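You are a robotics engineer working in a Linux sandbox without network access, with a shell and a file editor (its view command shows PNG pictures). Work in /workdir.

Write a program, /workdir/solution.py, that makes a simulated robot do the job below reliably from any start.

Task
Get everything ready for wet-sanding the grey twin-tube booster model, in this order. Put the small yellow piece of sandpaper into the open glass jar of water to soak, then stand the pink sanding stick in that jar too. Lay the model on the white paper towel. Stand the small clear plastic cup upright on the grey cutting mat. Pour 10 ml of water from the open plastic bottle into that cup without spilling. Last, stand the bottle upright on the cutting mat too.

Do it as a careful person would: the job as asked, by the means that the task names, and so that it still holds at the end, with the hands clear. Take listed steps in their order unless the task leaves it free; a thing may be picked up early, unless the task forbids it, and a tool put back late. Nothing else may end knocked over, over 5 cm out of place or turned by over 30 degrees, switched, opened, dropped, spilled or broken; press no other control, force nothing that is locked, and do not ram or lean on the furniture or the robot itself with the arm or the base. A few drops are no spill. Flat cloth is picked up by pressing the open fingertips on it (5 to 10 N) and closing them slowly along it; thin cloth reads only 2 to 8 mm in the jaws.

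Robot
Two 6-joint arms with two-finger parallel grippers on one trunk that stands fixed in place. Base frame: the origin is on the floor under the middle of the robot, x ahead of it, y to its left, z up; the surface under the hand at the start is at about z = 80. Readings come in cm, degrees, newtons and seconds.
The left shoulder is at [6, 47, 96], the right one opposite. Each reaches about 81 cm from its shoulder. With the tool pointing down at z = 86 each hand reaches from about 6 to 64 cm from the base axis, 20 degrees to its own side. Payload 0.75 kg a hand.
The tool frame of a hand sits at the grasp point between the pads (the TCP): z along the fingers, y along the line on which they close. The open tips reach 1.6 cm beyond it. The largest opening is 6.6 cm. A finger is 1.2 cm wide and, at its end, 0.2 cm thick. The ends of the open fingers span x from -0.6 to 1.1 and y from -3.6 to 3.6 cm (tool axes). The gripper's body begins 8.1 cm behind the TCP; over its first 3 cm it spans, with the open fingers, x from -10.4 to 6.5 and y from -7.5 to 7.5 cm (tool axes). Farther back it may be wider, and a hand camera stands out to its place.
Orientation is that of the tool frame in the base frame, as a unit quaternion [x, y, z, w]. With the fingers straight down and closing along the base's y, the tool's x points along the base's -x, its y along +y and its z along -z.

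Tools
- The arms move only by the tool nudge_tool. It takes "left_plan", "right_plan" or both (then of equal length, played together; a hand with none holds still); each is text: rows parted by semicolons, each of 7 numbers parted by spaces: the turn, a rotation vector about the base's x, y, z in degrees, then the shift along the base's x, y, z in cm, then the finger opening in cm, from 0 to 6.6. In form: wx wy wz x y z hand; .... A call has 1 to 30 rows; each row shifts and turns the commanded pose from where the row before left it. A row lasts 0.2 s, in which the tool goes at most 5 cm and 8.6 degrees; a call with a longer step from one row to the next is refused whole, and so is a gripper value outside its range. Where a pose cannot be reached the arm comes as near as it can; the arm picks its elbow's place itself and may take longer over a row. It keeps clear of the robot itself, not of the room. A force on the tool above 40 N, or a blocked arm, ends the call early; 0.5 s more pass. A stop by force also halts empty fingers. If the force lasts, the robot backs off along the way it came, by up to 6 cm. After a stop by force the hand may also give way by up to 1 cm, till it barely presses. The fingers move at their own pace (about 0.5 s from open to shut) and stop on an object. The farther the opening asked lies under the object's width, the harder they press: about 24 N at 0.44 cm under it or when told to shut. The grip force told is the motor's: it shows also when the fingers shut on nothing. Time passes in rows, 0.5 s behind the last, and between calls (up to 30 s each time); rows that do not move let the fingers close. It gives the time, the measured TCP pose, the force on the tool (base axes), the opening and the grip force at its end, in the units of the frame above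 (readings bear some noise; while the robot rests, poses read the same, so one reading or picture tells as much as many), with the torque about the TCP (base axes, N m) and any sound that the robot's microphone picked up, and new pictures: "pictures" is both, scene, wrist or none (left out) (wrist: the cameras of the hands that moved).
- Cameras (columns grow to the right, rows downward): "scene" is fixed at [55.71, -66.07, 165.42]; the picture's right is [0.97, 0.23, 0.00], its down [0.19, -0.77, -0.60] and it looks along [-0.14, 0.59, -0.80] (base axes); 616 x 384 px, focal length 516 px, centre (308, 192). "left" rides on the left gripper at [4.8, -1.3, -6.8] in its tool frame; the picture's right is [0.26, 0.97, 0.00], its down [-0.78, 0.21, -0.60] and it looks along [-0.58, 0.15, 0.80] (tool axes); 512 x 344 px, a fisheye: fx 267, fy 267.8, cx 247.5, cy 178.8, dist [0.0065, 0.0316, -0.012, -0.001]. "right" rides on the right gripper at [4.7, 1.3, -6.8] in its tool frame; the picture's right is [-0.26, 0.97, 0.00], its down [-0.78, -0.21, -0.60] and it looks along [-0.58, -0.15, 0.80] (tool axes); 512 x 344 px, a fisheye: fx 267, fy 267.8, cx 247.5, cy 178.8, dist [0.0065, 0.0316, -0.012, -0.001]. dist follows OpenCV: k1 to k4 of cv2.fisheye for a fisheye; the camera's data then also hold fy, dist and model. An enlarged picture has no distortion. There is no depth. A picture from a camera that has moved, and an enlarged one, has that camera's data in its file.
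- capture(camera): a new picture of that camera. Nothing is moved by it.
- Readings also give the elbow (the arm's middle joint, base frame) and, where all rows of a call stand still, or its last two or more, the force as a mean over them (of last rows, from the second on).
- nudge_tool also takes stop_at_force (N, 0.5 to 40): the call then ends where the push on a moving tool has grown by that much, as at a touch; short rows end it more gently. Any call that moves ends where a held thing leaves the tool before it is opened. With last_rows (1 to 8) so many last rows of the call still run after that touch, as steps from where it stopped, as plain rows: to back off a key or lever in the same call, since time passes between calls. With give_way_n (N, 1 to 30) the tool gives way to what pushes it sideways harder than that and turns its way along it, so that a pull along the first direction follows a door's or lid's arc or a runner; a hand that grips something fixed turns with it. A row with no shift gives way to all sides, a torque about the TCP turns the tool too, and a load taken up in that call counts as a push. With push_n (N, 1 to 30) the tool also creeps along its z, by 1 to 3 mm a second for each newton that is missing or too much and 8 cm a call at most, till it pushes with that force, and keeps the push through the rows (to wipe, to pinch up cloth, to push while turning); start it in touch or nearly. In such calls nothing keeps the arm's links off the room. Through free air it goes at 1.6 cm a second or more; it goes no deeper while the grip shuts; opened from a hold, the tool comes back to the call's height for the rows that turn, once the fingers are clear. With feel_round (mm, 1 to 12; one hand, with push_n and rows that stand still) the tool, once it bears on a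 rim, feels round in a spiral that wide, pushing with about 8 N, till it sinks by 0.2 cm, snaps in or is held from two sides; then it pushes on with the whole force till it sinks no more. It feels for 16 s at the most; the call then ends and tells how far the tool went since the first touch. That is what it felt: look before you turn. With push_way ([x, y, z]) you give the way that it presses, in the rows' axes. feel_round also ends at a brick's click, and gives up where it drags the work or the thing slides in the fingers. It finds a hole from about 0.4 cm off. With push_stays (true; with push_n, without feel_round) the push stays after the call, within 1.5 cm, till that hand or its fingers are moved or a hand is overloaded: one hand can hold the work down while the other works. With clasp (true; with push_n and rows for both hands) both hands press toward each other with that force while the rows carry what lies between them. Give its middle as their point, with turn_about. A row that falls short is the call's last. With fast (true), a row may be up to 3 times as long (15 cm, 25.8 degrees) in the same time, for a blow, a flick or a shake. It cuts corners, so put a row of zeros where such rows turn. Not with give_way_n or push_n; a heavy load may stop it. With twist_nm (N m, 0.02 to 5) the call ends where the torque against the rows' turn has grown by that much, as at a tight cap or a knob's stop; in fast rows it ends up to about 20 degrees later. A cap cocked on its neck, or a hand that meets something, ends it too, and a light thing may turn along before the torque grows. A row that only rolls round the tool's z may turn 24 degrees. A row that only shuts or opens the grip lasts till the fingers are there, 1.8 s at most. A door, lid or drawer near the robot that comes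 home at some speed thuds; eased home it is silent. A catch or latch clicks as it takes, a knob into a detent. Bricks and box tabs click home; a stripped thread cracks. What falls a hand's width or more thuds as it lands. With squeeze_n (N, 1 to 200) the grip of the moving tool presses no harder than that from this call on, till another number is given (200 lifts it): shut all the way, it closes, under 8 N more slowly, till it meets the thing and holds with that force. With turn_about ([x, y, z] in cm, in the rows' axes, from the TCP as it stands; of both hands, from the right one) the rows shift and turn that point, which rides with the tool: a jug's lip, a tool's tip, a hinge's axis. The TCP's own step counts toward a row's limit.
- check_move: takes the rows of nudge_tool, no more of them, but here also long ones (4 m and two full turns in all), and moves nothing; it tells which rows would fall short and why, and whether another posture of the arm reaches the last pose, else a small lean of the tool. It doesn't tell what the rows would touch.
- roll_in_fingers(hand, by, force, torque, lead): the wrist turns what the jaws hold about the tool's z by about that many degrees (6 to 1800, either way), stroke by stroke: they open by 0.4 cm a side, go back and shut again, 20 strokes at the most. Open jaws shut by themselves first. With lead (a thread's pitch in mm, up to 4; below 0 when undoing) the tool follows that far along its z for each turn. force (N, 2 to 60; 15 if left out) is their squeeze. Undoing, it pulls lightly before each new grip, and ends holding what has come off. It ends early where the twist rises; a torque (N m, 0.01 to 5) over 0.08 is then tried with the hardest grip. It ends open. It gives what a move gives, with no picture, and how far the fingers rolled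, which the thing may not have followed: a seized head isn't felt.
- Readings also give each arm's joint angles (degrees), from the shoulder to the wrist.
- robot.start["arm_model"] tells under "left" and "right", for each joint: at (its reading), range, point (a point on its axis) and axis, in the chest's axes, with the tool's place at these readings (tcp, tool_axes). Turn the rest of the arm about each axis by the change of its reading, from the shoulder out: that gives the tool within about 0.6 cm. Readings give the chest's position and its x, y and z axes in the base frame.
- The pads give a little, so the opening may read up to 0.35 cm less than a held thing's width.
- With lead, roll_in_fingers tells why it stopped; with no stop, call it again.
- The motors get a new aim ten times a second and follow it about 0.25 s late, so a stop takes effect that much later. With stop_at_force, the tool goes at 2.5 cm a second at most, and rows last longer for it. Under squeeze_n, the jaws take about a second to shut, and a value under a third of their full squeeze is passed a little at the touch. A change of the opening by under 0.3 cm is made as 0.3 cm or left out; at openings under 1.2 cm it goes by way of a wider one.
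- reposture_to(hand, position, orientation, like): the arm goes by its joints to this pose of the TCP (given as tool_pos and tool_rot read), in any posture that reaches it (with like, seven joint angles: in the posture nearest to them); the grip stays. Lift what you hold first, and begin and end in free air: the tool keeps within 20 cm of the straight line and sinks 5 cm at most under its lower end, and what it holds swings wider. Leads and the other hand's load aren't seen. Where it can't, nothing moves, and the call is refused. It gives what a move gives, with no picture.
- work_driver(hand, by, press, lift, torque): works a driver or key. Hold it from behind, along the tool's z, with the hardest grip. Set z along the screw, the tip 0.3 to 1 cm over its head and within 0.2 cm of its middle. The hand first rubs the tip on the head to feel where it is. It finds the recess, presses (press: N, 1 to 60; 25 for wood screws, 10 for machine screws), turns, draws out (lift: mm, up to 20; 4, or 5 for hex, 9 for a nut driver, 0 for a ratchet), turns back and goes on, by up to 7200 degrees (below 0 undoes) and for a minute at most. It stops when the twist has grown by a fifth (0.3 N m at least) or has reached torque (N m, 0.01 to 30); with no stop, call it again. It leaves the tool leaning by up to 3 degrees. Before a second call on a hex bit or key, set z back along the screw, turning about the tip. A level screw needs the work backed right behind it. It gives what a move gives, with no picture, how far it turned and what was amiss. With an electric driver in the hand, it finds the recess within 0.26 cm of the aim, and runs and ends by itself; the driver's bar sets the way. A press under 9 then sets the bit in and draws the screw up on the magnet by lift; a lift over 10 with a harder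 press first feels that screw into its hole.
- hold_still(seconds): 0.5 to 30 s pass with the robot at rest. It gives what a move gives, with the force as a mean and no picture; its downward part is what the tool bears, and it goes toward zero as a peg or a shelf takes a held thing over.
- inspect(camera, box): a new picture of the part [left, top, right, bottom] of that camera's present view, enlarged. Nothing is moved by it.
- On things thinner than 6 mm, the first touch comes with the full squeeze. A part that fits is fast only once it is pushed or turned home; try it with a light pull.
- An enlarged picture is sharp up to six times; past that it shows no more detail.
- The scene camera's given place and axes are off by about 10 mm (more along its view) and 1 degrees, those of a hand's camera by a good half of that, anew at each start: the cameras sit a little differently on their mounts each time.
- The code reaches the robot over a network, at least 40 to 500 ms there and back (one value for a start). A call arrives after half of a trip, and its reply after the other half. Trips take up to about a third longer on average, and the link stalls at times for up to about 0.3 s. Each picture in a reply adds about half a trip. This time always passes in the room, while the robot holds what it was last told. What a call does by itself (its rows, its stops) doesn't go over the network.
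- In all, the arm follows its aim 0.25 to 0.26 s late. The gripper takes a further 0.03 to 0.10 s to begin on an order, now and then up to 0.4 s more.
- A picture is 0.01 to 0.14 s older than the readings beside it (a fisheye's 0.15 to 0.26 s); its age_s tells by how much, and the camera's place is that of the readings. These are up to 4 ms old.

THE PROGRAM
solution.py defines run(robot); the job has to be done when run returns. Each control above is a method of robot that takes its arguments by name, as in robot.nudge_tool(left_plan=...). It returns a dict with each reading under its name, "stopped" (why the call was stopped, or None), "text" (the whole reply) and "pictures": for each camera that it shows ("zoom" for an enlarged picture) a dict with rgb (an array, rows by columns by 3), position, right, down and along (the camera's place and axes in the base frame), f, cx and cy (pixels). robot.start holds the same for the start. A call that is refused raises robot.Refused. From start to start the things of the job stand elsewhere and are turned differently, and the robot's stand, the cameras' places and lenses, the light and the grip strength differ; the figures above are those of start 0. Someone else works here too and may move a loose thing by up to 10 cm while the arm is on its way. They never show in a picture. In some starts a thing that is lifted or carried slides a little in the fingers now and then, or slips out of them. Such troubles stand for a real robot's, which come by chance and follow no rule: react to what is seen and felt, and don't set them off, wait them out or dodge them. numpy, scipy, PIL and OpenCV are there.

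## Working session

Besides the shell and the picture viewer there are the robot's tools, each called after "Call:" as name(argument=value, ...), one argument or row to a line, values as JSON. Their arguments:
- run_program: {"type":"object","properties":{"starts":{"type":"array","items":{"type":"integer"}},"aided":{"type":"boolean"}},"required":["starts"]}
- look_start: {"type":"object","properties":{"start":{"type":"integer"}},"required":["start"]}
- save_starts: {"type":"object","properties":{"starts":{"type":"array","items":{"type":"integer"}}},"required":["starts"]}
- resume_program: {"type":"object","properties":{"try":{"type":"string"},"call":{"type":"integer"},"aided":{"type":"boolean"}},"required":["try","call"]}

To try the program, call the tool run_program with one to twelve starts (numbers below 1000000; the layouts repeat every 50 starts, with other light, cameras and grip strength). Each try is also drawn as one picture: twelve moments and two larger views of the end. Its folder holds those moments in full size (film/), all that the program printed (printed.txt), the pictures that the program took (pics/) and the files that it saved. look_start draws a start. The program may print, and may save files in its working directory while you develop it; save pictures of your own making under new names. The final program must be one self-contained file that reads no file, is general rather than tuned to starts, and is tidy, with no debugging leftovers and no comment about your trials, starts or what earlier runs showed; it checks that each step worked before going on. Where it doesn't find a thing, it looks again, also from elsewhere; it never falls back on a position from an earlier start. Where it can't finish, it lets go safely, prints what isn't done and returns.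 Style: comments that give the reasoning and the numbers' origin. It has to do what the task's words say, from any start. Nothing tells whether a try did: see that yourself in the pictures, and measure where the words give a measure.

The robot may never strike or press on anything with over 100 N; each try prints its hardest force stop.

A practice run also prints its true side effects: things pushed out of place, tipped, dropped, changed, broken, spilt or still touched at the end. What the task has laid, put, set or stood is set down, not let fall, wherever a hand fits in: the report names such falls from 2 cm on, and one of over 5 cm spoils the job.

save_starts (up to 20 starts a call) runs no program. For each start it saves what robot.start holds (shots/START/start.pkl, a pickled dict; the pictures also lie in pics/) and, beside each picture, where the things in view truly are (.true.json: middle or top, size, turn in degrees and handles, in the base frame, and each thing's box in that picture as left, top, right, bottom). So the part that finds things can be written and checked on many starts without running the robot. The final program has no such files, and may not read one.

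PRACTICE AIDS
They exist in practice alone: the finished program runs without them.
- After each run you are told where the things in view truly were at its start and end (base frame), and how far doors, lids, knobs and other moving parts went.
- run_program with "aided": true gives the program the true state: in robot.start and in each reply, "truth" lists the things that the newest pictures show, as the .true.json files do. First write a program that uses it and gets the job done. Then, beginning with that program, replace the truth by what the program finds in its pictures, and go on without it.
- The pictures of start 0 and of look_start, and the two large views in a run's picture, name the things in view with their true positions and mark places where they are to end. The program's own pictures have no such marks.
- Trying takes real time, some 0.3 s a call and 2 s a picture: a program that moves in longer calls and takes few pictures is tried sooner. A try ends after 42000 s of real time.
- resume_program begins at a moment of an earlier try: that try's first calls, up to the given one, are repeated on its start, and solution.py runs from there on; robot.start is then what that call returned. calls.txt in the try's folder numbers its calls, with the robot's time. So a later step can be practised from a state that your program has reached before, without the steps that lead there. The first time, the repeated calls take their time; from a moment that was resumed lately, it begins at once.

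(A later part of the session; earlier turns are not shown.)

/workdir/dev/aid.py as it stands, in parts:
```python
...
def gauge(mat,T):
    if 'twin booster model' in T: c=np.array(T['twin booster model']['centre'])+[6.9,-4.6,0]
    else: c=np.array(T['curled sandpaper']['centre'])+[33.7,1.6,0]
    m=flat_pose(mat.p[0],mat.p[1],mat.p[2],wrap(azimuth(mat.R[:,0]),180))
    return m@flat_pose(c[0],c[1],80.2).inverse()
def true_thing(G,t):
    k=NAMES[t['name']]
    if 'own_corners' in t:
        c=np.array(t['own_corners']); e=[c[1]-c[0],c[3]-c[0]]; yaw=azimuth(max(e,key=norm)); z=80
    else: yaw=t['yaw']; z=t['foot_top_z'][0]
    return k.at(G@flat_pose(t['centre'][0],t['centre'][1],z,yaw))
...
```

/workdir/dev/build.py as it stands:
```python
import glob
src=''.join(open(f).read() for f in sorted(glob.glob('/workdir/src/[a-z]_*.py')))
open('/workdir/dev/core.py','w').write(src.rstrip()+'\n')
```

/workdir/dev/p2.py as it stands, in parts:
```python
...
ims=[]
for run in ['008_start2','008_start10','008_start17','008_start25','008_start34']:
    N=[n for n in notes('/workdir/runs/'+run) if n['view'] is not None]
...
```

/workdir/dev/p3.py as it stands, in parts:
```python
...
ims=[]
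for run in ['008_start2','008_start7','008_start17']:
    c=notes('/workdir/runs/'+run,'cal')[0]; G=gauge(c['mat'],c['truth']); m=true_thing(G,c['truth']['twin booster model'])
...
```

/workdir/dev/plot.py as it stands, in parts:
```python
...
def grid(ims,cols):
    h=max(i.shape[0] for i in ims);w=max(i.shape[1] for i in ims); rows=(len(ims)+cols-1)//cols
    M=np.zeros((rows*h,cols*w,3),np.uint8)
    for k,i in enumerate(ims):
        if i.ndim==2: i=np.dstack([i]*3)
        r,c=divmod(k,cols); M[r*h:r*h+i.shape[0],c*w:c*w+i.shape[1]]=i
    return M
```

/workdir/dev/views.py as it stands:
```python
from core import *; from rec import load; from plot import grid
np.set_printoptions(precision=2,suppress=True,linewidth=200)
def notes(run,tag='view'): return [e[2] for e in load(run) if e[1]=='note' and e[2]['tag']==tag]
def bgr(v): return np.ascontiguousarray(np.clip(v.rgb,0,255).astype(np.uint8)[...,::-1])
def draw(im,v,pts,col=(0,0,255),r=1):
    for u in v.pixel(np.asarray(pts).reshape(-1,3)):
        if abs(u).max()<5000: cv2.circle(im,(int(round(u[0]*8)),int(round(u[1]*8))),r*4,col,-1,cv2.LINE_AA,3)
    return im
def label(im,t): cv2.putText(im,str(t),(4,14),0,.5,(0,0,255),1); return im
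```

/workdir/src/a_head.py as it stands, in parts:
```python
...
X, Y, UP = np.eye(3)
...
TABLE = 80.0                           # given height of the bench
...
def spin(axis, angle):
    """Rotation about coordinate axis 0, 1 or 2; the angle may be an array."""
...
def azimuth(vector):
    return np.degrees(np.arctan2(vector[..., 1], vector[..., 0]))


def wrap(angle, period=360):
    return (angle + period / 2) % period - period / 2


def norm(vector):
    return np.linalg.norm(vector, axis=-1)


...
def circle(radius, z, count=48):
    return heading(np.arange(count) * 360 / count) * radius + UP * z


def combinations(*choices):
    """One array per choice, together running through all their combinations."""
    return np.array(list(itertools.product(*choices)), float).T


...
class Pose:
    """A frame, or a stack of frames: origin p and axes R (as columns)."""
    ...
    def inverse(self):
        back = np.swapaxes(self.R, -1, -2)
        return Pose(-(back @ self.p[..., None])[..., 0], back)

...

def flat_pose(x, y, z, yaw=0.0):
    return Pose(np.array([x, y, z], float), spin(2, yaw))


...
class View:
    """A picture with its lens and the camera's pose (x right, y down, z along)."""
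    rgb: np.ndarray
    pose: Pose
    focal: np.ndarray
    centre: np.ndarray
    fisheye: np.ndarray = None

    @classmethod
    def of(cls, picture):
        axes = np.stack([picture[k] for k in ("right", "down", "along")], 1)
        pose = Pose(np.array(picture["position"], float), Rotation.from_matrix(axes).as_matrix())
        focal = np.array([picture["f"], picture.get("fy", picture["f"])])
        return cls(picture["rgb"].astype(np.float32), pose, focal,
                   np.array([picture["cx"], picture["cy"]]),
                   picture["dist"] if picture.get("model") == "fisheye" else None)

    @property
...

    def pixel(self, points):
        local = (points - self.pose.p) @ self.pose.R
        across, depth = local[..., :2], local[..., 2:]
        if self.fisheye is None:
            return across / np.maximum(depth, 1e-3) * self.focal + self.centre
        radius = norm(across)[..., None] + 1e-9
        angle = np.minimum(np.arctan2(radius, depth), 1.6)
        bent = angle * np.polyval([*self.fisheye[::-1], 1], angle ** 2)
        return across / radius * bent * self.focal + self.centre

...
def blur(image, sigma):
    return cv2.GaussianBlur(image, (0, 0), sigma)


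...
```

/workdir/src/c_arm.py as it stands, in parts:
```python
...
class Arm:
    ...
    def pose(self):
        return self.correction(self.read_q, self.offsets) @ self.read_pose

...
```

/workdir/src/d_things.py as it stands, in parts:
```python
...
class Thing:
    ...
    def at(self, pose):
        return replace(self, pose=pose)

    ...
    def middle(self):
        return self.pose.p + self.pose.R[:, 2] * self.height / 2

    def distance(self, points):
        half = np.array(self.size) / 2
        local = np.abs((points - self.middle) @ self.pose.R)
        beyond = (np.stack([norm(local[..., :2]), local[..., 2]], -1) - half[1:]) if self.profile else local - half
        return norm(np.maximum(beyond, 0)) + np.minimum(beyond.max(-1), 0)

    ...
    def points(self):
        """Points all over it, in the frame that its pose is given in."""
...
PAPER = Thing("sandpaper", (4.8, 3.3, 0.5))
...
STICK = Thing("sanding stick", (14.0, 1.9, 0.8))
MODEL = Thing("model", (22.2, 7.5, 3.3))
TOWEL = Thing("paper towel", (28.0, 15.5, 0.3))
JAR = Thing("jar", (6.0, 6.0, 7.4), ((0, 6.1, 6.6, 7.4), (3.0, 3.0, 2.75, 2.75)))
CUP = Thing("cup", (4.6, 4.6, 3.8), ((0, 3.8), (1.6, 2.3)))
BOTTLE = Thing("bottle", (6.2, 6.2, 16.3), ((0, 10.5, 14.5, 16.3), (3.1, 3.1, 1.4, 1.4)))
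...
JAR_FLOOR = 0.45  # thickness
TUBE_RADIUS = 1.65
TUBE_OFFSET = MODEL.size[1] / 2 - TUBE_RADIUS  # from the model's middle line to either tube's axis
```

View /workdir/dev/m.png

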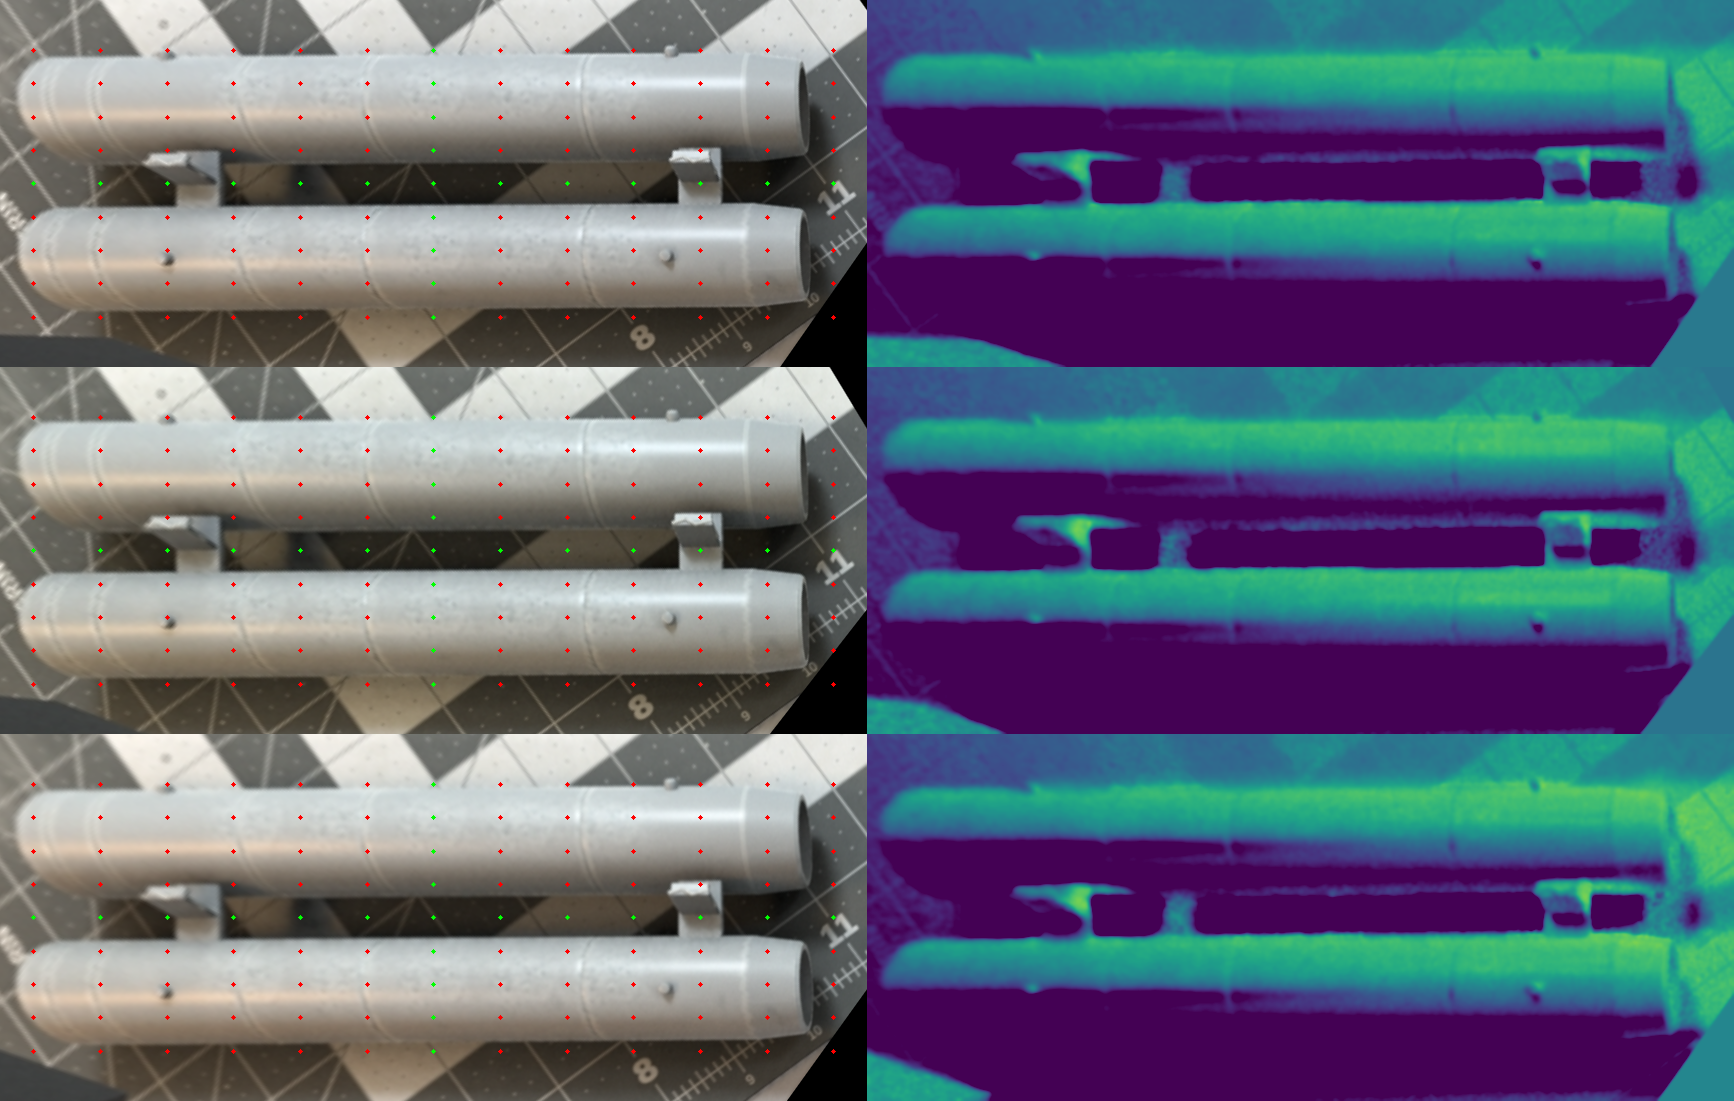

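```bash
cd /workdir && python3 - <<'E'
import re
p='src/a_head.py'; s=open(p).read()
s=s.replace('''    fisheye: np.ndarray = None

    @classmethod''','''    fisheye: np.ndarray = None
    hidden: np.ndarray = None  # mask of the pixels that show the camera's own hand

    @classmethod''')
s=s.replace('''    def pixel(self, points):
        local = (points - self.pose.p) @ self.pose.R
        across, depth = local[..., :2], local[..., 2:]
''','''    def pixel(self, points):
        return self.project((points - self.pose.p) @ self.pose.R)

    def project(self, local):
        across, depth = local[..., :2], local[..., 2:]
''')
s=s.replace('''def flat_pose(x, y, z, yaw=0.0):
    return Pose(np.array([x, y, z], float), spin(2, yaw))''','''def flat_pose(x, y, z, yaw=0.0):
    x, y, z, yaw = np.broadcast_arrays(x, y, z, yaw)
    return Pose(np.stack([x, y, z], -1).astype(float), spin(2, yaw))''')
open(p,'w').write(s)
p='src/d_things.py'; s=open(p).read()
s=s.replace('''TUBE_RADIUS = 1.65
TUBE_OFFSET = MODEL.size[1] / 2 - TUBE_RADIUS  # from the model's middle line to either tube's axis
''','''TUBE_RADIUS = 1.5
TUBE_OFFSET = 2.22  # from the model's middle line to either tube's axis
TUBE_HEIGHT = 1.6   # of the axes; one end rests on its wider skirt
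RING_HEIGHT = 15.2  # of the blue ring that the cap left on the bottle's neck
''')
open(p,'w').write(s)
E
cat > src/e_sight.py <<'E'
# ---------------------------------------------------------------- telling the things in pictures

# Mixes of log red, green and blue. Their change across an edge depends neither on the light's colour nor
# on its strength.
LIGHT = np.array([1, 1, 1]) / 3
TINT = np.array([-1, 0.5, 0.5])  # water is blue-green, most of all at its edge
YELLOW = np.array([1, 0, -1])
PINK = np.array([1, -2, 1])


@dataclass
class Edge:
    """Points on an outline, their outward normals, and the colour change that counts as clear there.

    A "step" has more of the colour inside than outside, a "line" more than on both sides, and "any" is a
    step of either sign.
    """
    points: np.ndarray
    normals: np.ndarray
    colour: np.ndarray
    style: str = "step"
    weight: float = 1.0

    def agreement(self, view, poses, gap):
        """From -1 to 1 for each pose and point: how well the picture shows this edge, sampled that far (cm)
        to either side. It is 0 where the picture does not show the point.
        """
        across, along = gap * self.normals, 2 * gap * np.cross(self.normals, UP)
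        stencil = {"step": (-across, across), "line": (-1.6 * across, 1.6 * across, 0 * across),
                   "any": (-across, across, along - across, along + across)}[self.style]
        scale = view.focal[0] / norm(poses.p.mean(0) + poses.R[0] @ self.points.mean(0) - view.pose.p)
        image = blur(np.log(view.rgb + 8) @ self.colour.astype(np.float32), max(0.6 * gap * scale, 0.6))
        if view.hidden is not None:
            image[view.hidden] = np.nan
        local, answers = view.pose.inverse() @ poses, []
        for some in np.array_split(np.arange(len(poses.p)), 1 + len(poses.p) // 4000):
            pixels = np.clip(view.project(local[some].place(np.vstack(self.points + np.array(stencil)))), -9, 9999)
            values = np.split(cv2.remap(image, pixels.astype(np.float32), None, cv2.INTER_LINEAR, borderValue=np.nan),
                              len(stencil), 1)
            if self.style == "step":
                answers.append(soften(values[0] - values[1]))
            elif self.style == "line":
                answers.append(soften(values[2] - values[0]) / 2 + soften(values[2] - values[1]) / 2)
            else:  # a true edge changes across and not along; texture does both
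                inner, outer, next_inner, next_outer = values
                answers.append(soften(np.abs(inner - outer + next_inner - next_outer) / 2
                                      - np.abs(inner + outer - next_inner - next_outer) / 2))
        return np.nan_to_num(np.vstack(answers))


def soften(change):
    return change / np.sqrt(1 + change * change)


def ring_edge(radius, z, *args, count=32, **options):
    return Edge(circle(radius, z, count), circle(1.0, 0.0, count), *args, **options)


def side_edges(x, y, z, count, *args, **options):
    """The two edges at y and -y, each reaching from -x to x."""
    along, side = combinations(np.linspace(-x, x, count), (-1, 1))
    return Edge(np.c_[along, side * y, np.full(len(side), z)], np.outer(side, Y), *args, **options)


def end_edges(*args, **options):
    edge = side_edges(*args, **options)
    return replace(edge, points=edge.points[:, [1, 0, 2]], normals=edge.normals[:, [1, 0, 2]])


def box_outline(kind, z, colour):
    length, width = np.array(kind.size[:2]) / 2
    return [side_edges(0.85 * length, width, z, 8, colour), end_edges(0.7 * width, length, z, 4, colour, weight=0.6)]


def water_outline(radius, z):
    return [ring_edge(radius, z, TINT / 0.03), ring_edge(radius, z, -LIGHT / 0.08, weight=0.6)]


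# The colour changes that count as clear are about a third of those that the things show against the bench.
OUTLINES = {
    PAPER.name: box_outline(PAPER, 0.15, YELLOW / 0.35),
    STICK.name: box_outline(STICK, STICK.height, PINK / 0.1),
    TOWEL.name: box_outline(TOWEL, 0.1, LIGHT / 0.025),
    MODEL.name: [side_edges(9, TUBE_OFFSET + side * 1.04 * TUBE_RADIUS, TUBE_HEIGHT, 9, LIGHT / 0.12, "any")
                 for side in (-1, 1)] + [end_edges(TUBE_OFFSET, 11.2, TUBE_HEIGHT, 2, LIGHT / 0.12, "any", 0.4)],
    JAR.name: water_outline(2.8, 3.9) + [ring_edge(2.62, JAR.height - 0.05, TINT / 0.015, "line", weight=0.6)],
    CUP.name: water_outline(1.68, 1.3) + [ring_edge(2.1, CUP.height - 0.1, -LIGHT / 0.12, "line", weight=1.2)],
    BOTTLE.name: [ring_edge(1.5, RING_HEIGHT, -YELLOW / 0.25, "line")],
}


def outline_scores(views, outline, poses, gap):
    """How well each view (rows) shows the outline at each pose (columns); about 0 by chance, 1 at best."""
    total = sum(edge.weight for edge in outline)
    return np.array([sum(edge.weight * edge.agreement(view, poses, gap).mean(1) for edge in outline) / total
                     for view in views])


def climb(views, outline, place, start, steps, gaps):
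    """Numbers near the start for which place(numbers) fits the outline best, on ever finer grids.

    The steps are the changes of each number that move the outline by about a centimetre.
    """
    best, pattern = np.array(start, float), combinations(*[(-2, -1, 0, 1, 2) if step else (0,) for step in steps]).T
    for gap in gaps:
        for _ in range(3):
            tried = best + pattern * steps * 0.6 * gap
            scores = outline_scores(views, outline, place(*tried.T), gap)
            k = scores.sum(0).argmax()
            best = tried[k]
            if np.abs(pattern[k]).max() < 2:
                break
    return best, scores[:, k]


def search(views, kind, area, avoid=(), gaps=(0.5, 0.25, 0.12)):
    """The thing where these views show it best, lying or standing in an area (x and y ranges), and the views' scores."""
    outline, large = OUTLINES[kind.name], kind.size[0] > 20
    gap = gaps[0] * (1.4 if large else 1)
    turning = 0 if kind.profile else np.degrees(2.4 / kind.size[0])
    yaws = np.arange(0, 180, 2 * gap * turning) if turning else [0]
    tried = combinations(*(np.arange(low, high + gap, (2 if turning else 1) * gap) for low, high in area), yaws).T

    def place(x, y, yaw):
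        return flat_pose(x, y, TABLE, yaw)

    for other in avoid:
        tried = tried[other.distance(np.c_[tried[:, :2], np.full(len(tried), other.middle[2])]) > 0.5]
    worth, found = outline_scores(views, outline, place(*tried.T), gap).sum(0), []
    for _ in range(3):
        start = tried[worth.argmax()]
        worth[norm(tried[:, :2] - start[:2]) < 2] = -9
        found.append(climb(views, outline, place, start, (1, 1, turning), gaps))
    best, scores = max(found, key=lambda item: item[1].sum())
    return kind.at(place(*best)), scores
E
python3 dev/build.py; cd dev; cat > q1.py <<'E'
from views import *; from aid import *
import time,sys,glob
for run in sorted(glob.glob('/workdir/runs/008_*'))+['/workdir/runs/007_start0']:
    c=notes(run,'cal')
    if not c: continue
    c=c[0]; G=gauge(c['mat'],c['truth']); N=[n for n in notes(run) if n['view'] is not None]
    out=run[-8:]+'\n'
    for name in ('curled sandpaper','fine sanding stick','rinse jar','water cup','water bottle','twin booster model'):
        if name not in c['truth']: continue
        t=true_thing(G,c['truth'][name]); k=NAMES[name]; out+='  %-8s'%k.name[:8]
        hand=[n['view'] for n in N if n.get('of')==name and n['kind']!='scene']; sc=[n['view'] for n in N if n.get('of')==name and n['kind']=='scene']
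        tiles=[n['view'] for n in N if n['kind']=='scene' and 'of' not in n]
        for vs,r,g in ((hand,3,(.5,.25,.12,.07)),(sc,3,(.5,.25,.12,.07)),(tiles,12,(.5,.25,.12))):
            if not vs: out+=' '*38; continue
            t0=time.process_time(); f,s=search(vs,k,[(t.pose.p[i]-r+.3,t.pose.p[i]+r) for i in (0,1)],gaps=g); d=f.pose.p-t.pose.p
            out+=' | %5.2f %5.2f %5.1f s=%.2f t=%.1f'%(d[0],d[1],0 if k.profile else wrap(azimuth(f.pose.R[:,0])-azimuth(t.pose.R[:,0]),180),s.max(),time.process_time()-t0)
        out+='\n'
    print(out,end='',flush=True)
E
python3 q1.py
```

```text
_start10
  sandpape |  0.05  0.14   0.8 s=0.85 t=0.1                                       | -0.08 -0.23   0.2 s=0.82 t=0.2
  sanding  |  0.19 -0.15   0.2 s=0.79 t=0.1                                       |  0.00 -0.08  -0.2 s=0.73 t=0.2
  jar      |  0.05  0.08   0.0 s=0.73 t=0.2 | -0.09 -0.25   0.0 s=0.66 t=0.1 | -0.05 -0.26   0.0 s=0.60 t=0.2
  cup      |  0.34 -0.32   0.0 s=0.63 t=0.2 |  0.03 -0.04   0.0 s=0.47 t=0.2 | -0.05 -0.20   0.0 s=0.56 t=0.3
  bottle   |  0.23 -0.27   0.0 s=0.47 t=0.0 | -0.05 -0.16   0.0 s=0.54 t=0.0 | -0.05 -0.20   0.0 s=0.72 t=0.1
  model    | -1.76  0.39   4.2 s=0.41 t=0.1                                       | -7.28 -7.72   1.9 s=0.31 t=0.4
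_start15
  sandpape |  0.02  0.07   1.5 s=0.84 t=0.1                                       |  0.20 -0.05   0.1 s=0.83 t=0.2
  sanding  | -0.03 -0.05   0.3 s=0.77 t=0.1                                       |  0.08 -0.22   0.3 s=0.74 t=0.2
  jar      |  0.01 -0.02   0.0 s=0.71 t=0.2 |  0.03 -0.03   0.0 s=0.65 t=0.1 |  0.00 -0.00   0.0 s=0.68 t=0.2
  cup      |  0.03 -0.05   0.0 s=0.52 t=0.2 |  0.02 -0.23   0.0 s=0.35 t=0.2 | -0.05 -0.01   0.0 s=0.37 t=0.2
  bottle   |  0.11 -0.23   0.0 s=0.40 t=0.0 |  0.11 -0.25   0.0 s=0.27 t=0.0 |  0.02 -0.12   0.0 s=0.47 t=0.1
  model    | -1.81 -0.14   3.4 s=0.38 t=0.1                                       |  0.47  0.97   1.0 s=0.58 t=0.4
_start17
  sandpape |  0.04  0.04   0.9 s=0.84 t=0.2                                       |  0.15  0.01   0.9 s=0.79 t=0.2
  sanding  | -0.03 -0.07  -0.3 s=0.77 t=0.1                                       |  0.02 -0.22  -1.0 s=0.71 t=0.3
  jar      |  0.19 -0.01   0.0 s=0.64 t=0.2 |  0.02  0.05   0.0 s=0.53 t=0.2 |  0.03  0.01   0.0 s=0.39 t=0.3
  cup      |  0.11  0.06   0.0 s=0.55 t=0.2 |  0.00 -0.22   0.0 s=0.34 t=0.2 | -0.05 -0.19   0.0 s=0.39 t=0.3
  bottle   |  0.30  0.02   0.0 s=0.48 t=0.1 |  0.02 -0.13   0.0 s=0.24 t=0.0 |  0.02  0.09   0.0 s=0.38 t=0.1
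  model    | -1.84 -0.18   3.5 s=0.41 t=0.2                                       |  0.89  1.34   0.7 s=0.71 t=0.5
8_start2
  sandpape |  0.00  0.07   1.1 s=0.85 t=0.2                                       |  0.07 -0.08   1.1 s=0.86 t=0.2
  sanding  | -0.06 -0.01  -0.2 s=0.74 t=0.1                                       |  0.00 -0.08  -1.4 s=0.60 t=0.2
  jar      |  0.02  0.04   0.0 s=0.75 t=0.2 | -0.04  0.02   0.0 s=0.64 t=0.2 | -0.05  0.02   0.0 s=0.64 t=0.3
  cup      |  0.19 -0.06   0.0 s=0.69 t=0.2 |  0.06 -0.08   0.0 s=0.42 t=0.2 | -0.05  0.00   0.0 s=0.41 t=0.3
  bottle   |  0.23  0.02   0.0 s=0.46 t=0.1 | -0.10  0.15   0.0 s=0.36 t=0.0 | -0.05  0.03   0.0 s=0.64 t=0.1
  model    | -1.92  0.14   3.0 s=0.39 t=0.2                                       | -8.53  3.78  36.3 s=0.35 t=0.5
_start25
  sandpape |  0.02 -0.04   0.7 s=0.84 t=0.2                                       |  0.00 -0.13   0.5 s=0.42 t=0.3
  sanding  |  0.08 -0.10   0.5 s=0.78 t=0.1                                       | -1.40  5.70 -47.4 s=0.35 t=0.3
  jar      |  0.03 -0.11   0.0 s=0.73 t=0.3 |  0.02  0.01   0.0 s=0.59 t=0.2 |  0.07 -0.05   0.0 s=0.66 t=0.3
  cup      |  0.12 -0.13   0.0 s=0.71 t=0.2 | -0.13 -0.23   0.0 s=0.34 t=0.2 | -0.12 -0.20   0.0 s=0.34 t=0.3
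  bottle   |  0.23 -0.12   0.0 s=0.43 t=0.1 | -1.37 -0.70   0.0 s=0.02 t=0.0 | 12.24 -4.77   0.0 s=0.06 t=0.1
  model    | -1.79 -0.15   3.5 s=0.37 t=0.2                                       |  0.98  1.43   0.2 s=0.80 t=0.5
_start34
  sandpape |  0.05  0.02   0.6 s=0.85 t=0.2                                       |  0.12  0.03   2.0 s=0.81 t=0.3
  sanding  | -0.03 -0.08   0.5 s=0.77 t=0.1                                       |  0.00 -0.15   0.5 s=0.74 t=0.3
  jar      |  0.04 -0.03   0.0 s=0.72 t=0.2 | -0.05  0.18   0.0 s=0.66 t=0.2 | -0.05  0.10   0.0 s=0.66 t=0.3
  cup      |  0.08  0.04   0.0 s=0.49 t=0.2 |  0.02 -0.08   0.0 s=0.27 t=0.3 | -6.06 12.46   0.0 s=0.27 t=0.4
  bottle   |  0.41 -0.13   0.0 s=0.44 t=0.1 | -0.01 -0.05   0.0 s=0.27 t=0.1 | -0.05  0.15   0.0 s=0.48 t=0.1
  model    | -0.94  1.20  -9.5 s=0.33 t=0.2                                       | -8.84  6.43  35.2 s=0.40 t=0.6
8_start4
  sandpape | -0.04  0.07   1.6 s=0.85 t=0.2                                       |  0.25 -0.18   0.2 s=0.80 t=0.3
  sanding  |  0.00  0.08   0.7 s=0.69 t=0.1                                       |  0.15 -0.32   0.3 s=0.74 t=0.3
  jar      |  0.05 -0.04   0.0 s=0.70 t=0.2 |  0.00  0.03   0.0 s=0.68 t=0.2 | -0.07  0.02   0.0 s=0.69 t=0.3
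  cup      | -0.01  0.11   0.0 s=0.44 t=0.2 |  0.13 -0.31   0.0 s=0.30 t=0.2 |  0.08 -0.33   0.0 s=0.38 t=0.3
  bottle   |  0.07 -0.01   0.0 s=0.50 t=0.1 |  0.11 -0.25   0.0 s=0.27 t=0.0 |  0.02 -0.12   0.0 s=0.49 t=0.1
  model    |  0.23  0.10   0.6 s=0.59 t=0.2                                       | -8.38  6.72  35.8 s=0.38 t=0.6
8_start7
  sandpape |  0.02 -0.07   1.1 s=0.85 t=0.2                                       |  0.22 -0.20   1.4 s=0.77 t=0.3
  sanding  |  0.04 -0.15  -0.3 s=0.74 t=0.1                                       |  0.05 -0.32  -1.0 s=0.66 t=0.3
  jar      |  0.01 -0.11   0.0 s=0.68 t=0.3 | -0.05 -0.01   0.0 s=0.62 t=0.2 | -0.05  0.02   0.0 s=0.61 t=0.3
  cup      |  0.12 -0.24   0.0 s=0.68 t=0.2 |  0.10 -0.31   0.0 s=0.29 t=0.3 |  6.61  3.36   0.0 s=0.34 t=0.3
  bottle   |  0.08 -0.27   0.0 s=0.38 t=0.1 | -0.02 -0.09   0.0 s=0.32 t=0.0 | -0.05 -0.12   0.0 s=0.50 t=0.1
  model    | -1.96  0.23   3.0 s=0.42 t=0.3                                       | -8.53  6.49  35.7 s=0.38 t=0.6
7_start0
  sandpape |  0.00  0.07   1.3 s=0.84 t=0.2                                       |  0.10 -0.09   1.9 s=0.81 t=0.2
  sanding  |  0.03 -0.04  -0.5 s=0.74 t=0.1                                       |  0.00 -0.22  -0.5 s=0.73 t=0.3
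  jar      | -0.04 -0.04   0.0 s=0.66 t=0.2 |  0.00 -0.05   0.0 s=0.65 t=0.2 |  0.02 -0.05   0.0 s=0.64 t=0.3
  cup      |  0.12 -0.02   0.0 s=0.70 t=0.2 |  0.03 -0.22   0.0 s=0.40 t=0.3 |  0.00 -0.05   0.0 s=0.40 t=0.3
  bottle   |  0.07 -0.01   0.0 s=0.42 t=0.1 |  0.02 -0.05   0.0 s=0.55 t=0.0 |  0.02 -0.05   0.0 s=0.75 t=0.1
  model    | -1.92  0.31   2.9 s=0.34 t=0.2                                       | -9.03  7.09  36.2 s=0.41 t=0.6
```

```bash
cd /workdir/dev && cat > q2.py <<'E'
from views import *; from aid import *
ims=[]
for run in ['008_start2','008_start10','008_start17','008_start34']:
    run='/workdir/runs/'+run; c=notes(run,'cal')[0]; G=gauge(c['mat'],c['truth']); N=[n for n in notes(run) if n['view'] is not None]
    for name,z,r in (('water bottle',15.2,2.6),('water cup',3.0,3.6)):
        t=true_thing(G,c['truth'][name])
        for n in N:
            if n.get('of')==name:
                v=n['view']; u=v.pixel(t.pose.p+z*UP); m=r*v.focal[0]/norm(t.pose.p+z*UP-v.pose.p); k=240/m
                M=np.array([[k,0,240-k*u[0]],[0,k,240-k*u[1]]]); w=replace(v,rgb=cv2.warpAffine(v.rgb,M,(480,480),flags=cv2.INTER_CUBIC),focal=v.focal*k,centre=v.centre*k+M[:,2])
                im=bgr(w)
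                for e in OUTLINES[t.name]: draw(im,w,t.pose.place(e.points),(0,0,255),3)
                if z<5: draw(im,w,t.pose.place(circle(2.3,3.8,32)),(0,200,0),3)
                ims.append(label(im,run[-7:]+n['kind']))
cv2.imwrite('m.png',grid(ims,4))
E
python3 q2.py
```

```text
(no output)
```

View /workdir/dev/m.png

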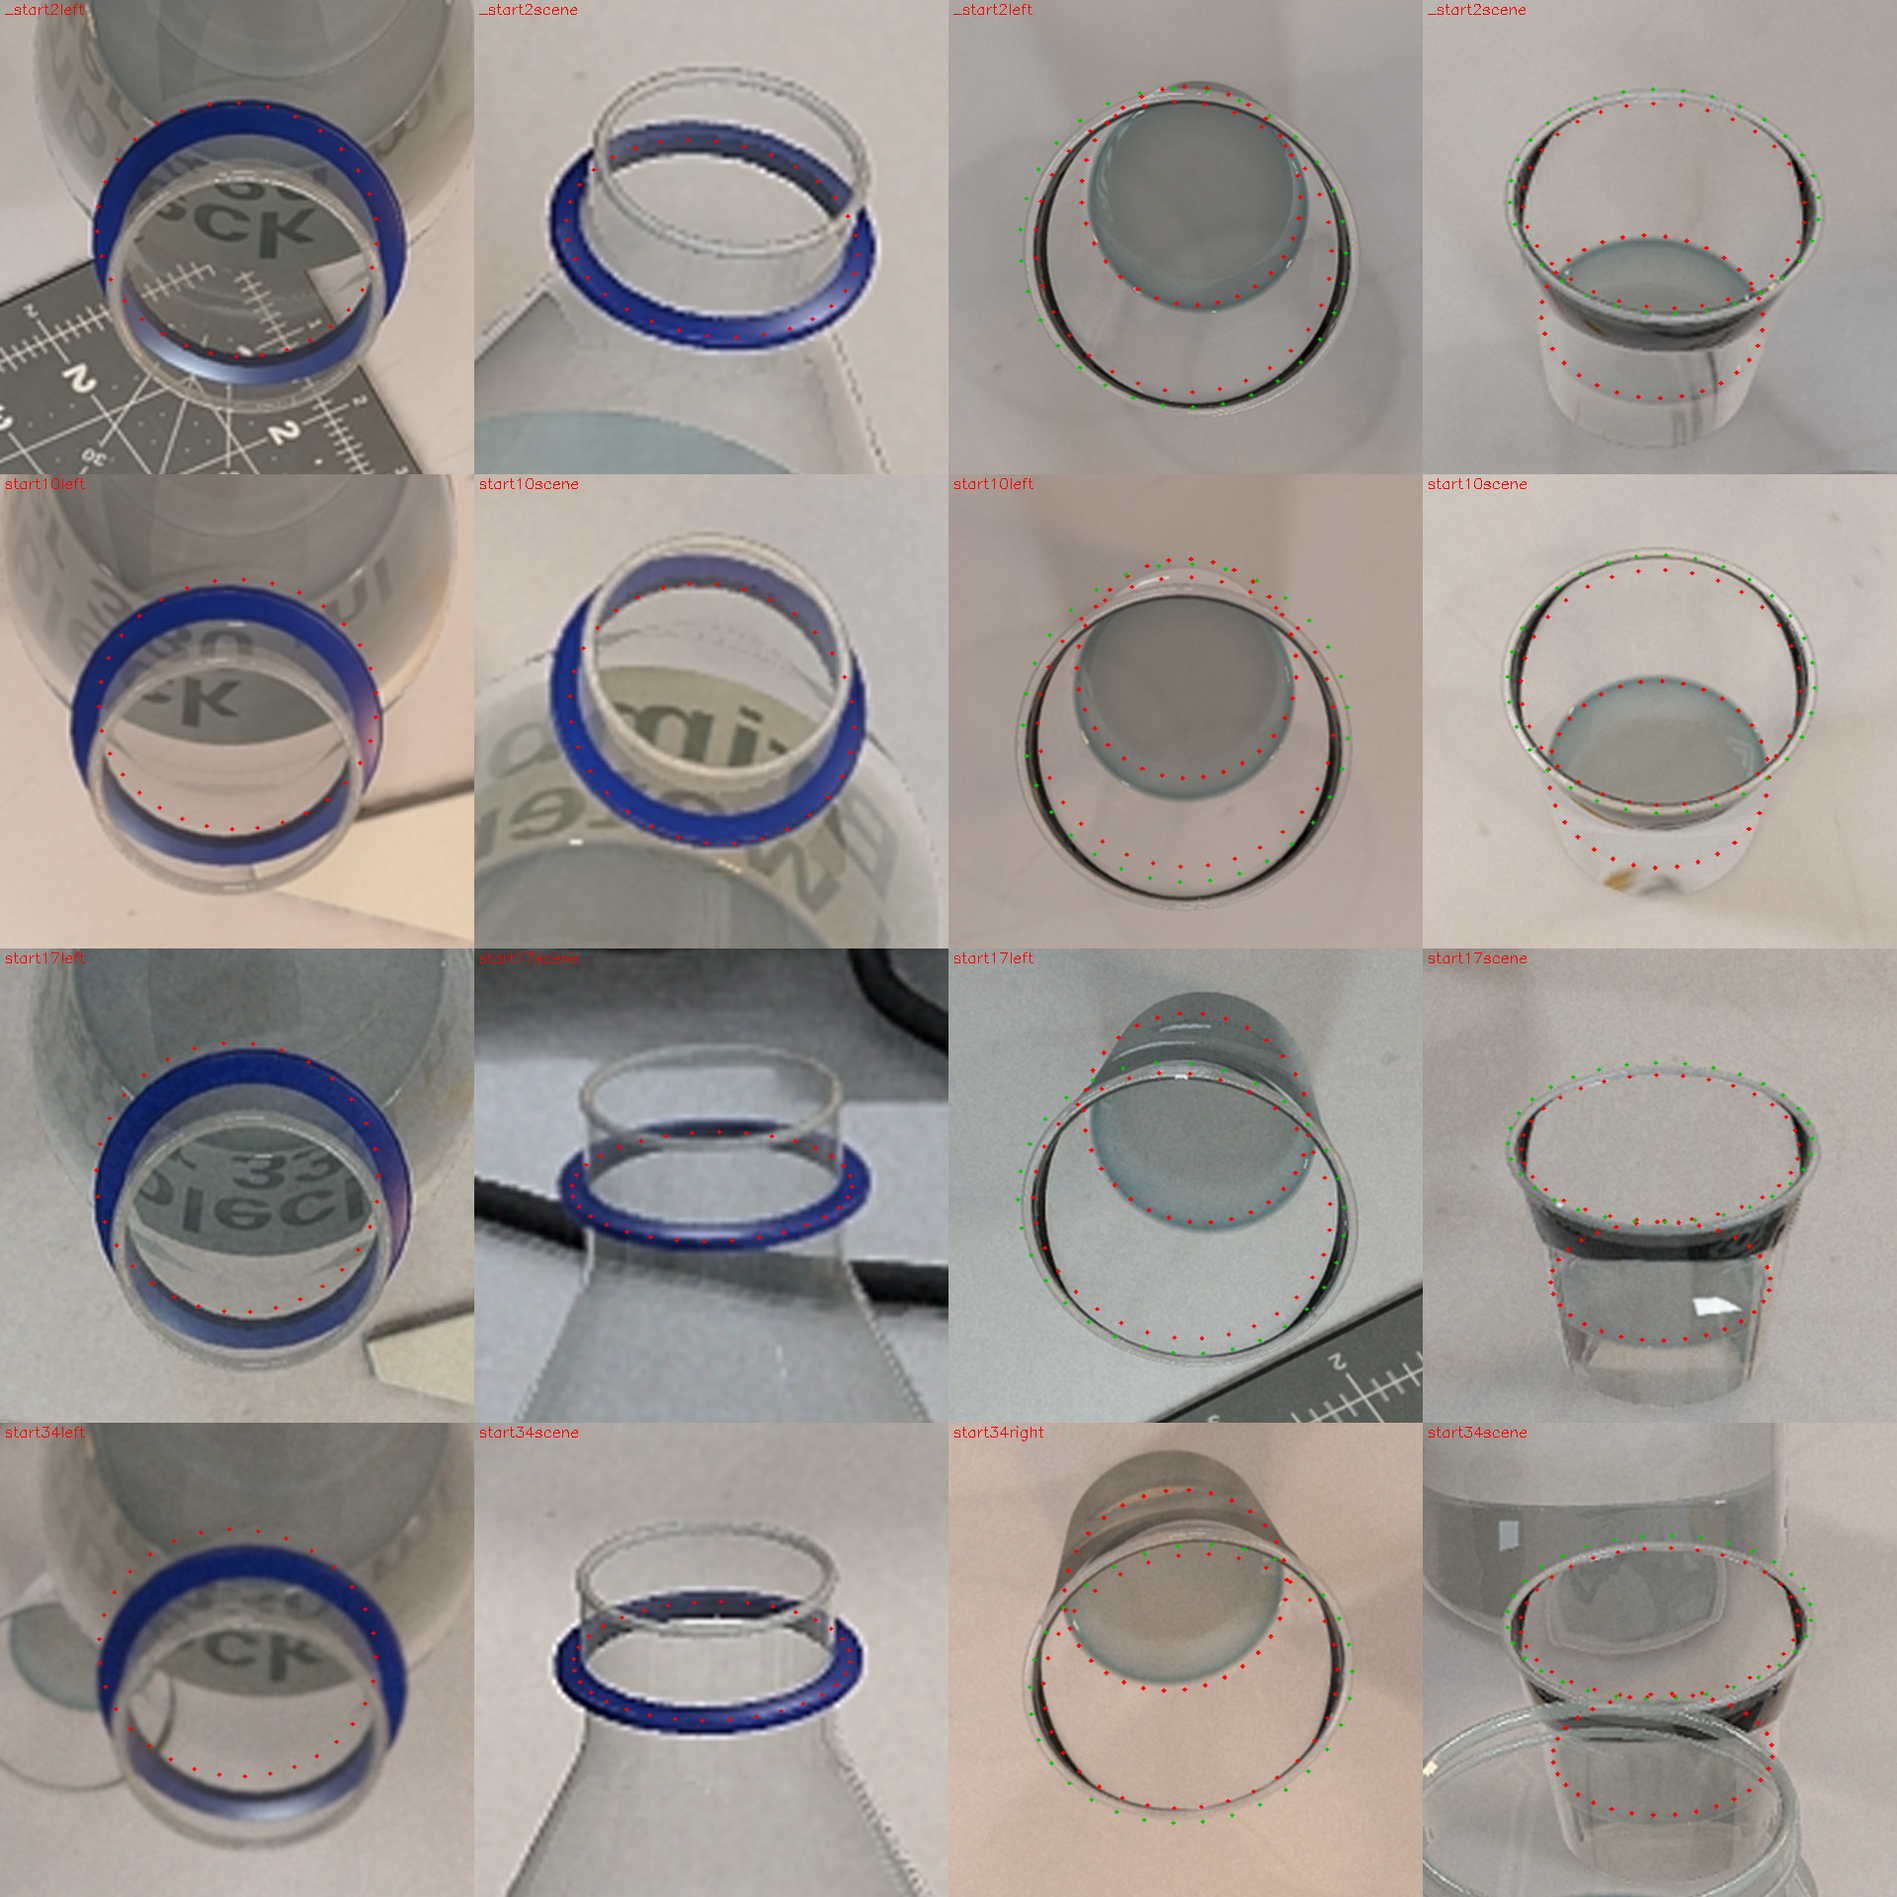

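```bash
cd /workdir && python3 - <<'E'
p='src/e_sight.py'; s=open(p).read()
s=s.replace('''    A "step" has more of the colour inside than outside, a "line" more than on both sides, and "any" is a
    step of either sign.''','''    A "step" has more of the colour inside than outside, a "line" of some width more than on both sides,
    and "any" is a step of either sign.''')
s=s.replace('''    weight: float = 1.0

    def agreement''','''    weight: float = 1.0
    width: float = 0.0

    def agreement''')
s=s.replace('''        across, along = gap * self.normals, 2 * gap * np.cross(self.normals, UP)
        stencil = {"step": (-across, across), "line": (-1.6 * across, 1.6 * across, 0 * across),''','''        across, along = (gap + self.width / 2) * self.normals, 2 * gap * np.cross(self.normals, UP)
        stencil = {"step": (-across, across), "line": (-across, across, 0 * across),''')
a=s.index('    MODEL.name: ['); b=s.index('}\n',a)
s=s[:a]+'''    # A tube's outline lies a little outside its radius, as it is always seen somewhat from the side.
    MODEL.name: [side_edges(9, TUBE_OFFSET + 1.04 * TUBE_RADIUS, TUBE_HEIGHT, 10, LIGHT / 0.12, "any"),
                 side_edges(9, TUBE_OFFSET - 1.04 * TUBE_RADIUS, TUBE_HEIGHT, 10, -LIGHT / 0.25, weight=1.5),
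                 end_edges(TUBE_OFFSET, 11.3, TUBE_HEIGHT, 2, LIGHT / 0.2, "any", 0.3)],
    JAR.name: water_outline(2.8, 3.9) + [ring_edge(2.62, JAR.height - 0.05, TINT / 0.015, "line", 0.6, 0.3)],
    CUP.name: water_outline(1.68, 1.3) + [ring_edge(2.1, CUP.height - 0.03, -LIGHT / 0.12, "line", 1.2, 0.15)],
    BOTTLE.name: [ring_edge(1.5, RING_HEIGHT, -YELLOW / 0.25, "line", width=0.4)],
'''+s[b:]
open(p,'w').write(s)
E
python3 dev/build.py; cd dev; python3 q1.py | grep -E "start|model|bottle|cup"; cat ../runs/014_start3/solution.py | head -60
```

```text
_start10
  cup      |  0.30 -0.31   0.0 s=0.66 t=0.2 |  0.02 -0.04   0.0 s=0.49 t=0.2 | -0.05 -0.20   0.0 s=0.56 t=0.4
  bottle   |  0.23 -0.23   0.0 s=0.83 t=0.1 | -0.05 -0.17   0.0 s=0.84 t=0.0 | -0.05 -0.20   0.0 s=0.81 t=0.1
  model    |  0.33  0.37   0.1 s=0.62 t=0.2                                       | -4.31  1.58   0.9 s=0.41 t=0.5
_start15
  cup      |  0.03 -0.05   0.0 s=0.49 t=0.3 |  0.02 -0.24   0.0 s=0.38 t=0.2 | -0.05 -0.06   0.0 s=0.40 t=0.3
  bottle   |  0.15 -0.27   0.0 s=0.82 t=0.1 |  0.07 -0.09   0.0 s=0.67 t=0.0 |  0.02 -0.05   0.0 s=0.72 t=0.1
  model    |  0.27  0.19   0.3 s=0.61 t=0.2                                       | -0.81 -0.81   1.2 s=0.52 t=0.6
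_start17
  cup      |  0.11  0.07   0.0 s=0.55 t=0.3 |  0.00 -0.11   0.0 s=0.35 t=0.2 | -0.05 -0.05   0.0 s=0.39 t=0.3
  bottle   |  0.30  0.02   0.0 s=0.82 t=0.1 |  0.02 -0.05   0.0 s=0.58 t=0.0 |  0.02  0.02   0.0 s=0.56 t=0.1
  model    |  0.23  0.20   0.4 s=0.62 t=0.2                                       | -2.11 -2.90   0.3 s=0.63 t=0.6
8_start2
  cup      |  0.15 -0.02   0.0 s=0.71 t=0.2 |  0.06 -0.07   0.0 s=0.44 t=0.2 | -0.05 -0.07   0.0 s=0.41 t=0.3
  bottle   |  0.23  0.02   0.0 s=0.86 t=0.1 | -0.01  0.07   0.0 s=0.84 t=0.0 | -0.05  0.07   0.0 s=0.83 t=0.1
  model    |  0.78  1.06   0.1 s=0.58 t=0.1                                       | -1.96 -2.71   1.1 s=0.53 t=0.6
_start25
  cup      |  0.07 -0.08   0.0 s=0.75 t=0.3 | -0.13 -0.24   0.0 s=0.36 t=0.2 | -0.05 -0.13   0.0 s=0.39 t=0.3
  bottle   |  0.23 -0.12   0.0 s=0.81 t=0.1 |  1.58 -0.43   0.0 s=0.06 t=0.0 | 10.89 -10.69   0.0 s=0.10 t=0.1
  model    |  0.34  0.27   0.2 s=0.63 t=0.2                                       | -0.58 -0.79  -0.1 s=0.73 t=0.6
_start34
  cup      |  0.04  0.04   0.0 s=0.50 t=0.2 |  0.01 -0.09   0.0 s=0.29 t=0.2 | -0.04 -0.08   0.0 s=0.27 t=0.3
  bottle   |  0.45 -0.16   0.0 s=0.80 t=0.1 | -0.01  0.11   0.0 s=0.66 t=0.0 | -0.05  0.15   0.0 s=0.69 t=0.1
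  model    | -0.42 -0.73   0.0 s=0.57 t=0.2                                       | -8.91  6.21  35.9 s=0.39 t=0.5
8_start4
  cup      |  0.01  0.11   0.0 s=0.46 t=0.2 |  0.15 -0.26   0.0 s=0.33 t=0.2 |  0.08 -0.21   0.0 s=0.39 t=0.3
  bottle   |  0.07  0.03   0.0 s=0.85 t=0.1 |  0.07 -0.17   0.0 s=0.67 t=0.0 |  0.03 -0.13   0.0 s=0.69 t=0.1
  model    |  0.74  0.86   0.1 s=0.56 t=0.2                                       | -8.41  6.12  35.8 s=0.41 t=0.5
8_start7
  cup      |  0.08 -0.20   0.0 s=0.73 t=0.2 |  0.12 -0.34   0.0 s=0.34 t=0.2 |  6.58  3.38   0.0 s=0.37 t=0.2
  bottle   |  0.10 -0.27   0.0 s=0.79 t=0.1 |  0.02 -0.13   0.0 s=0.74 t=0.0 |  0.02 -0.12   0.0 s=0.68 t=0.1
  model    |  0.74  0.91   0.1 s=0.56 t=0.2                                       |  0.23  1.03   0.1 s=0.44 t=0.5
7_start0
  cup      |  0.11 -0.02   0.0 s=0.71 t=0.2 |  0.07 -0.21   0.0 s=0.42 t=0.2 |  0.00 -0.07   0.0 s=0.43 t=0.3
  bottle   |  0.03 -0.05   0.0 s=0.82 t=0.1 |  0.02 -0.05   0.0 s=0.90 t=0.0 |  0.02 -0.05   0.0 s=0.87 t=0.1
  model    |  0.23  0.22   0.4 s=0.63 t=0.2                                       |  0.24  0.41   0.3 s=0.45 t=0.5
import sys; sys.path.insert(0,'/workdir/dev')
from aid import *
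def run(robot):
    robot=Spy(robot); b,G=resumed(robot,'009_start3'); J=Job(b); del b.things['sandpaper']
    robot.capture(camera='scene'); b.things[TOWEL.name]=true_thing(G,robot.T['paper towel']); b.things['jar']=true_thing(G,robot.T['rinse jar'])
    snap=lambda p,r: robot.note('view',view=b.scene_view(np.array(p),r))
    F=lambda a:(robot.last[a.side+'_force'],robot.last[a.side+'_finger_force'])
    def take(kind,gr,goal,name):
        t=b.things[kind.name]; a,h=J.choose(t,gr,lambda a,h:goal(a,h)[1],b.arms); g=t.pose@h; b.park(b.other(a))
        a.opening=gr.opening; b.travel(a,g.backed(10)); a.line(g.backed(3)); print(kind.name,a.side,'settle',a.settle(g.backed(3)))
        a.line(g,.3,free=False); print(' at',a.pose.p-g.p,F(a)); snap(g.p,6)
        a.grip(0,6,squeeze_n=gr.squeeze); print(' width',a.width,F(a)); h=t.pose.inverse()@a.pose
        a.line(a.pose.shifted(4*UP),.4); print(' lifted',a.width); show(robot,name); robot.note('view',view=b.hand_view(a))
        del b.things[kind.name]; a.held=kind.at(h.inverse()); return a,h
    a,h=take(STICK,stick_grasps(),J.stick_goal,'fine sanding stick')
    jar=b.things['jar']; S,w=J.stick_goal(a,h); g=S@h; foot=S.place(np.array([[-np.sign(h.p[0])*7,0,.4]]))[0]
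    over=g.shifted(jar.pose.p+9.2*UP-foot); b.travel(a,over,lowest=0); print(a.settle(over)); snap(jar.middle+UP*5,9); robot.note('view',view=b.hand_view(a))
    a.line(g,.3,free=False); print(' in',a.pose.p-g.p,F(a),a.width); show(robot,'fine sanding stick')
    a.grip(3.6,4); a.held=None; show(robot,'fine sanding stick'); a.line(g.backed(6),.5); b.things[STICK.name]=STICK.at(S); snap(jar.middle+UP*3,9);robot.note('view',view=b.hand_view(a))
    for kind,gr,goal,name,op in ((MODEL,model_grasps(),J.model_goal,'twin booster model',3.9),(CUP,cup_grasps(),J.cup_goal,'water cup',6)):
        a,h=take(kind,gr,goal,name); S,w=goal(a,h); g=S@h
        b.travel(a,g.shifted(4*UP),lowest=0,upright=True,pace=.7); a.line(g.shifted(UP),.4); a.settle(g.shifted(UP)); show(robot,name)
        a.line(g.shifted(-.1*UP),.2,free=False); print(' down',a.pose.p-g.p,F(a),a.width); a.grip(op,4); a.held=None; a.line(g.backed(7),.5); b.things[kind.name]=kind.at(S)
        show(robot,name); print(G.inverse().place(S.p[None])); snap(S.p,12 if kind is MODEL else 5); w=b.hand_view(a); robot.note('view',view=b.hand_view(a,w,S.p+2*UP,4) if kind is CUP else w)
    b.park(a)
    pickle.dump(dict(G=G,things=b.things,mat=b.mat,scene=b.scene,cal=[(a.offsets,a.mount) for a in b.arms]),open('cal.pkl','wb'))
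```

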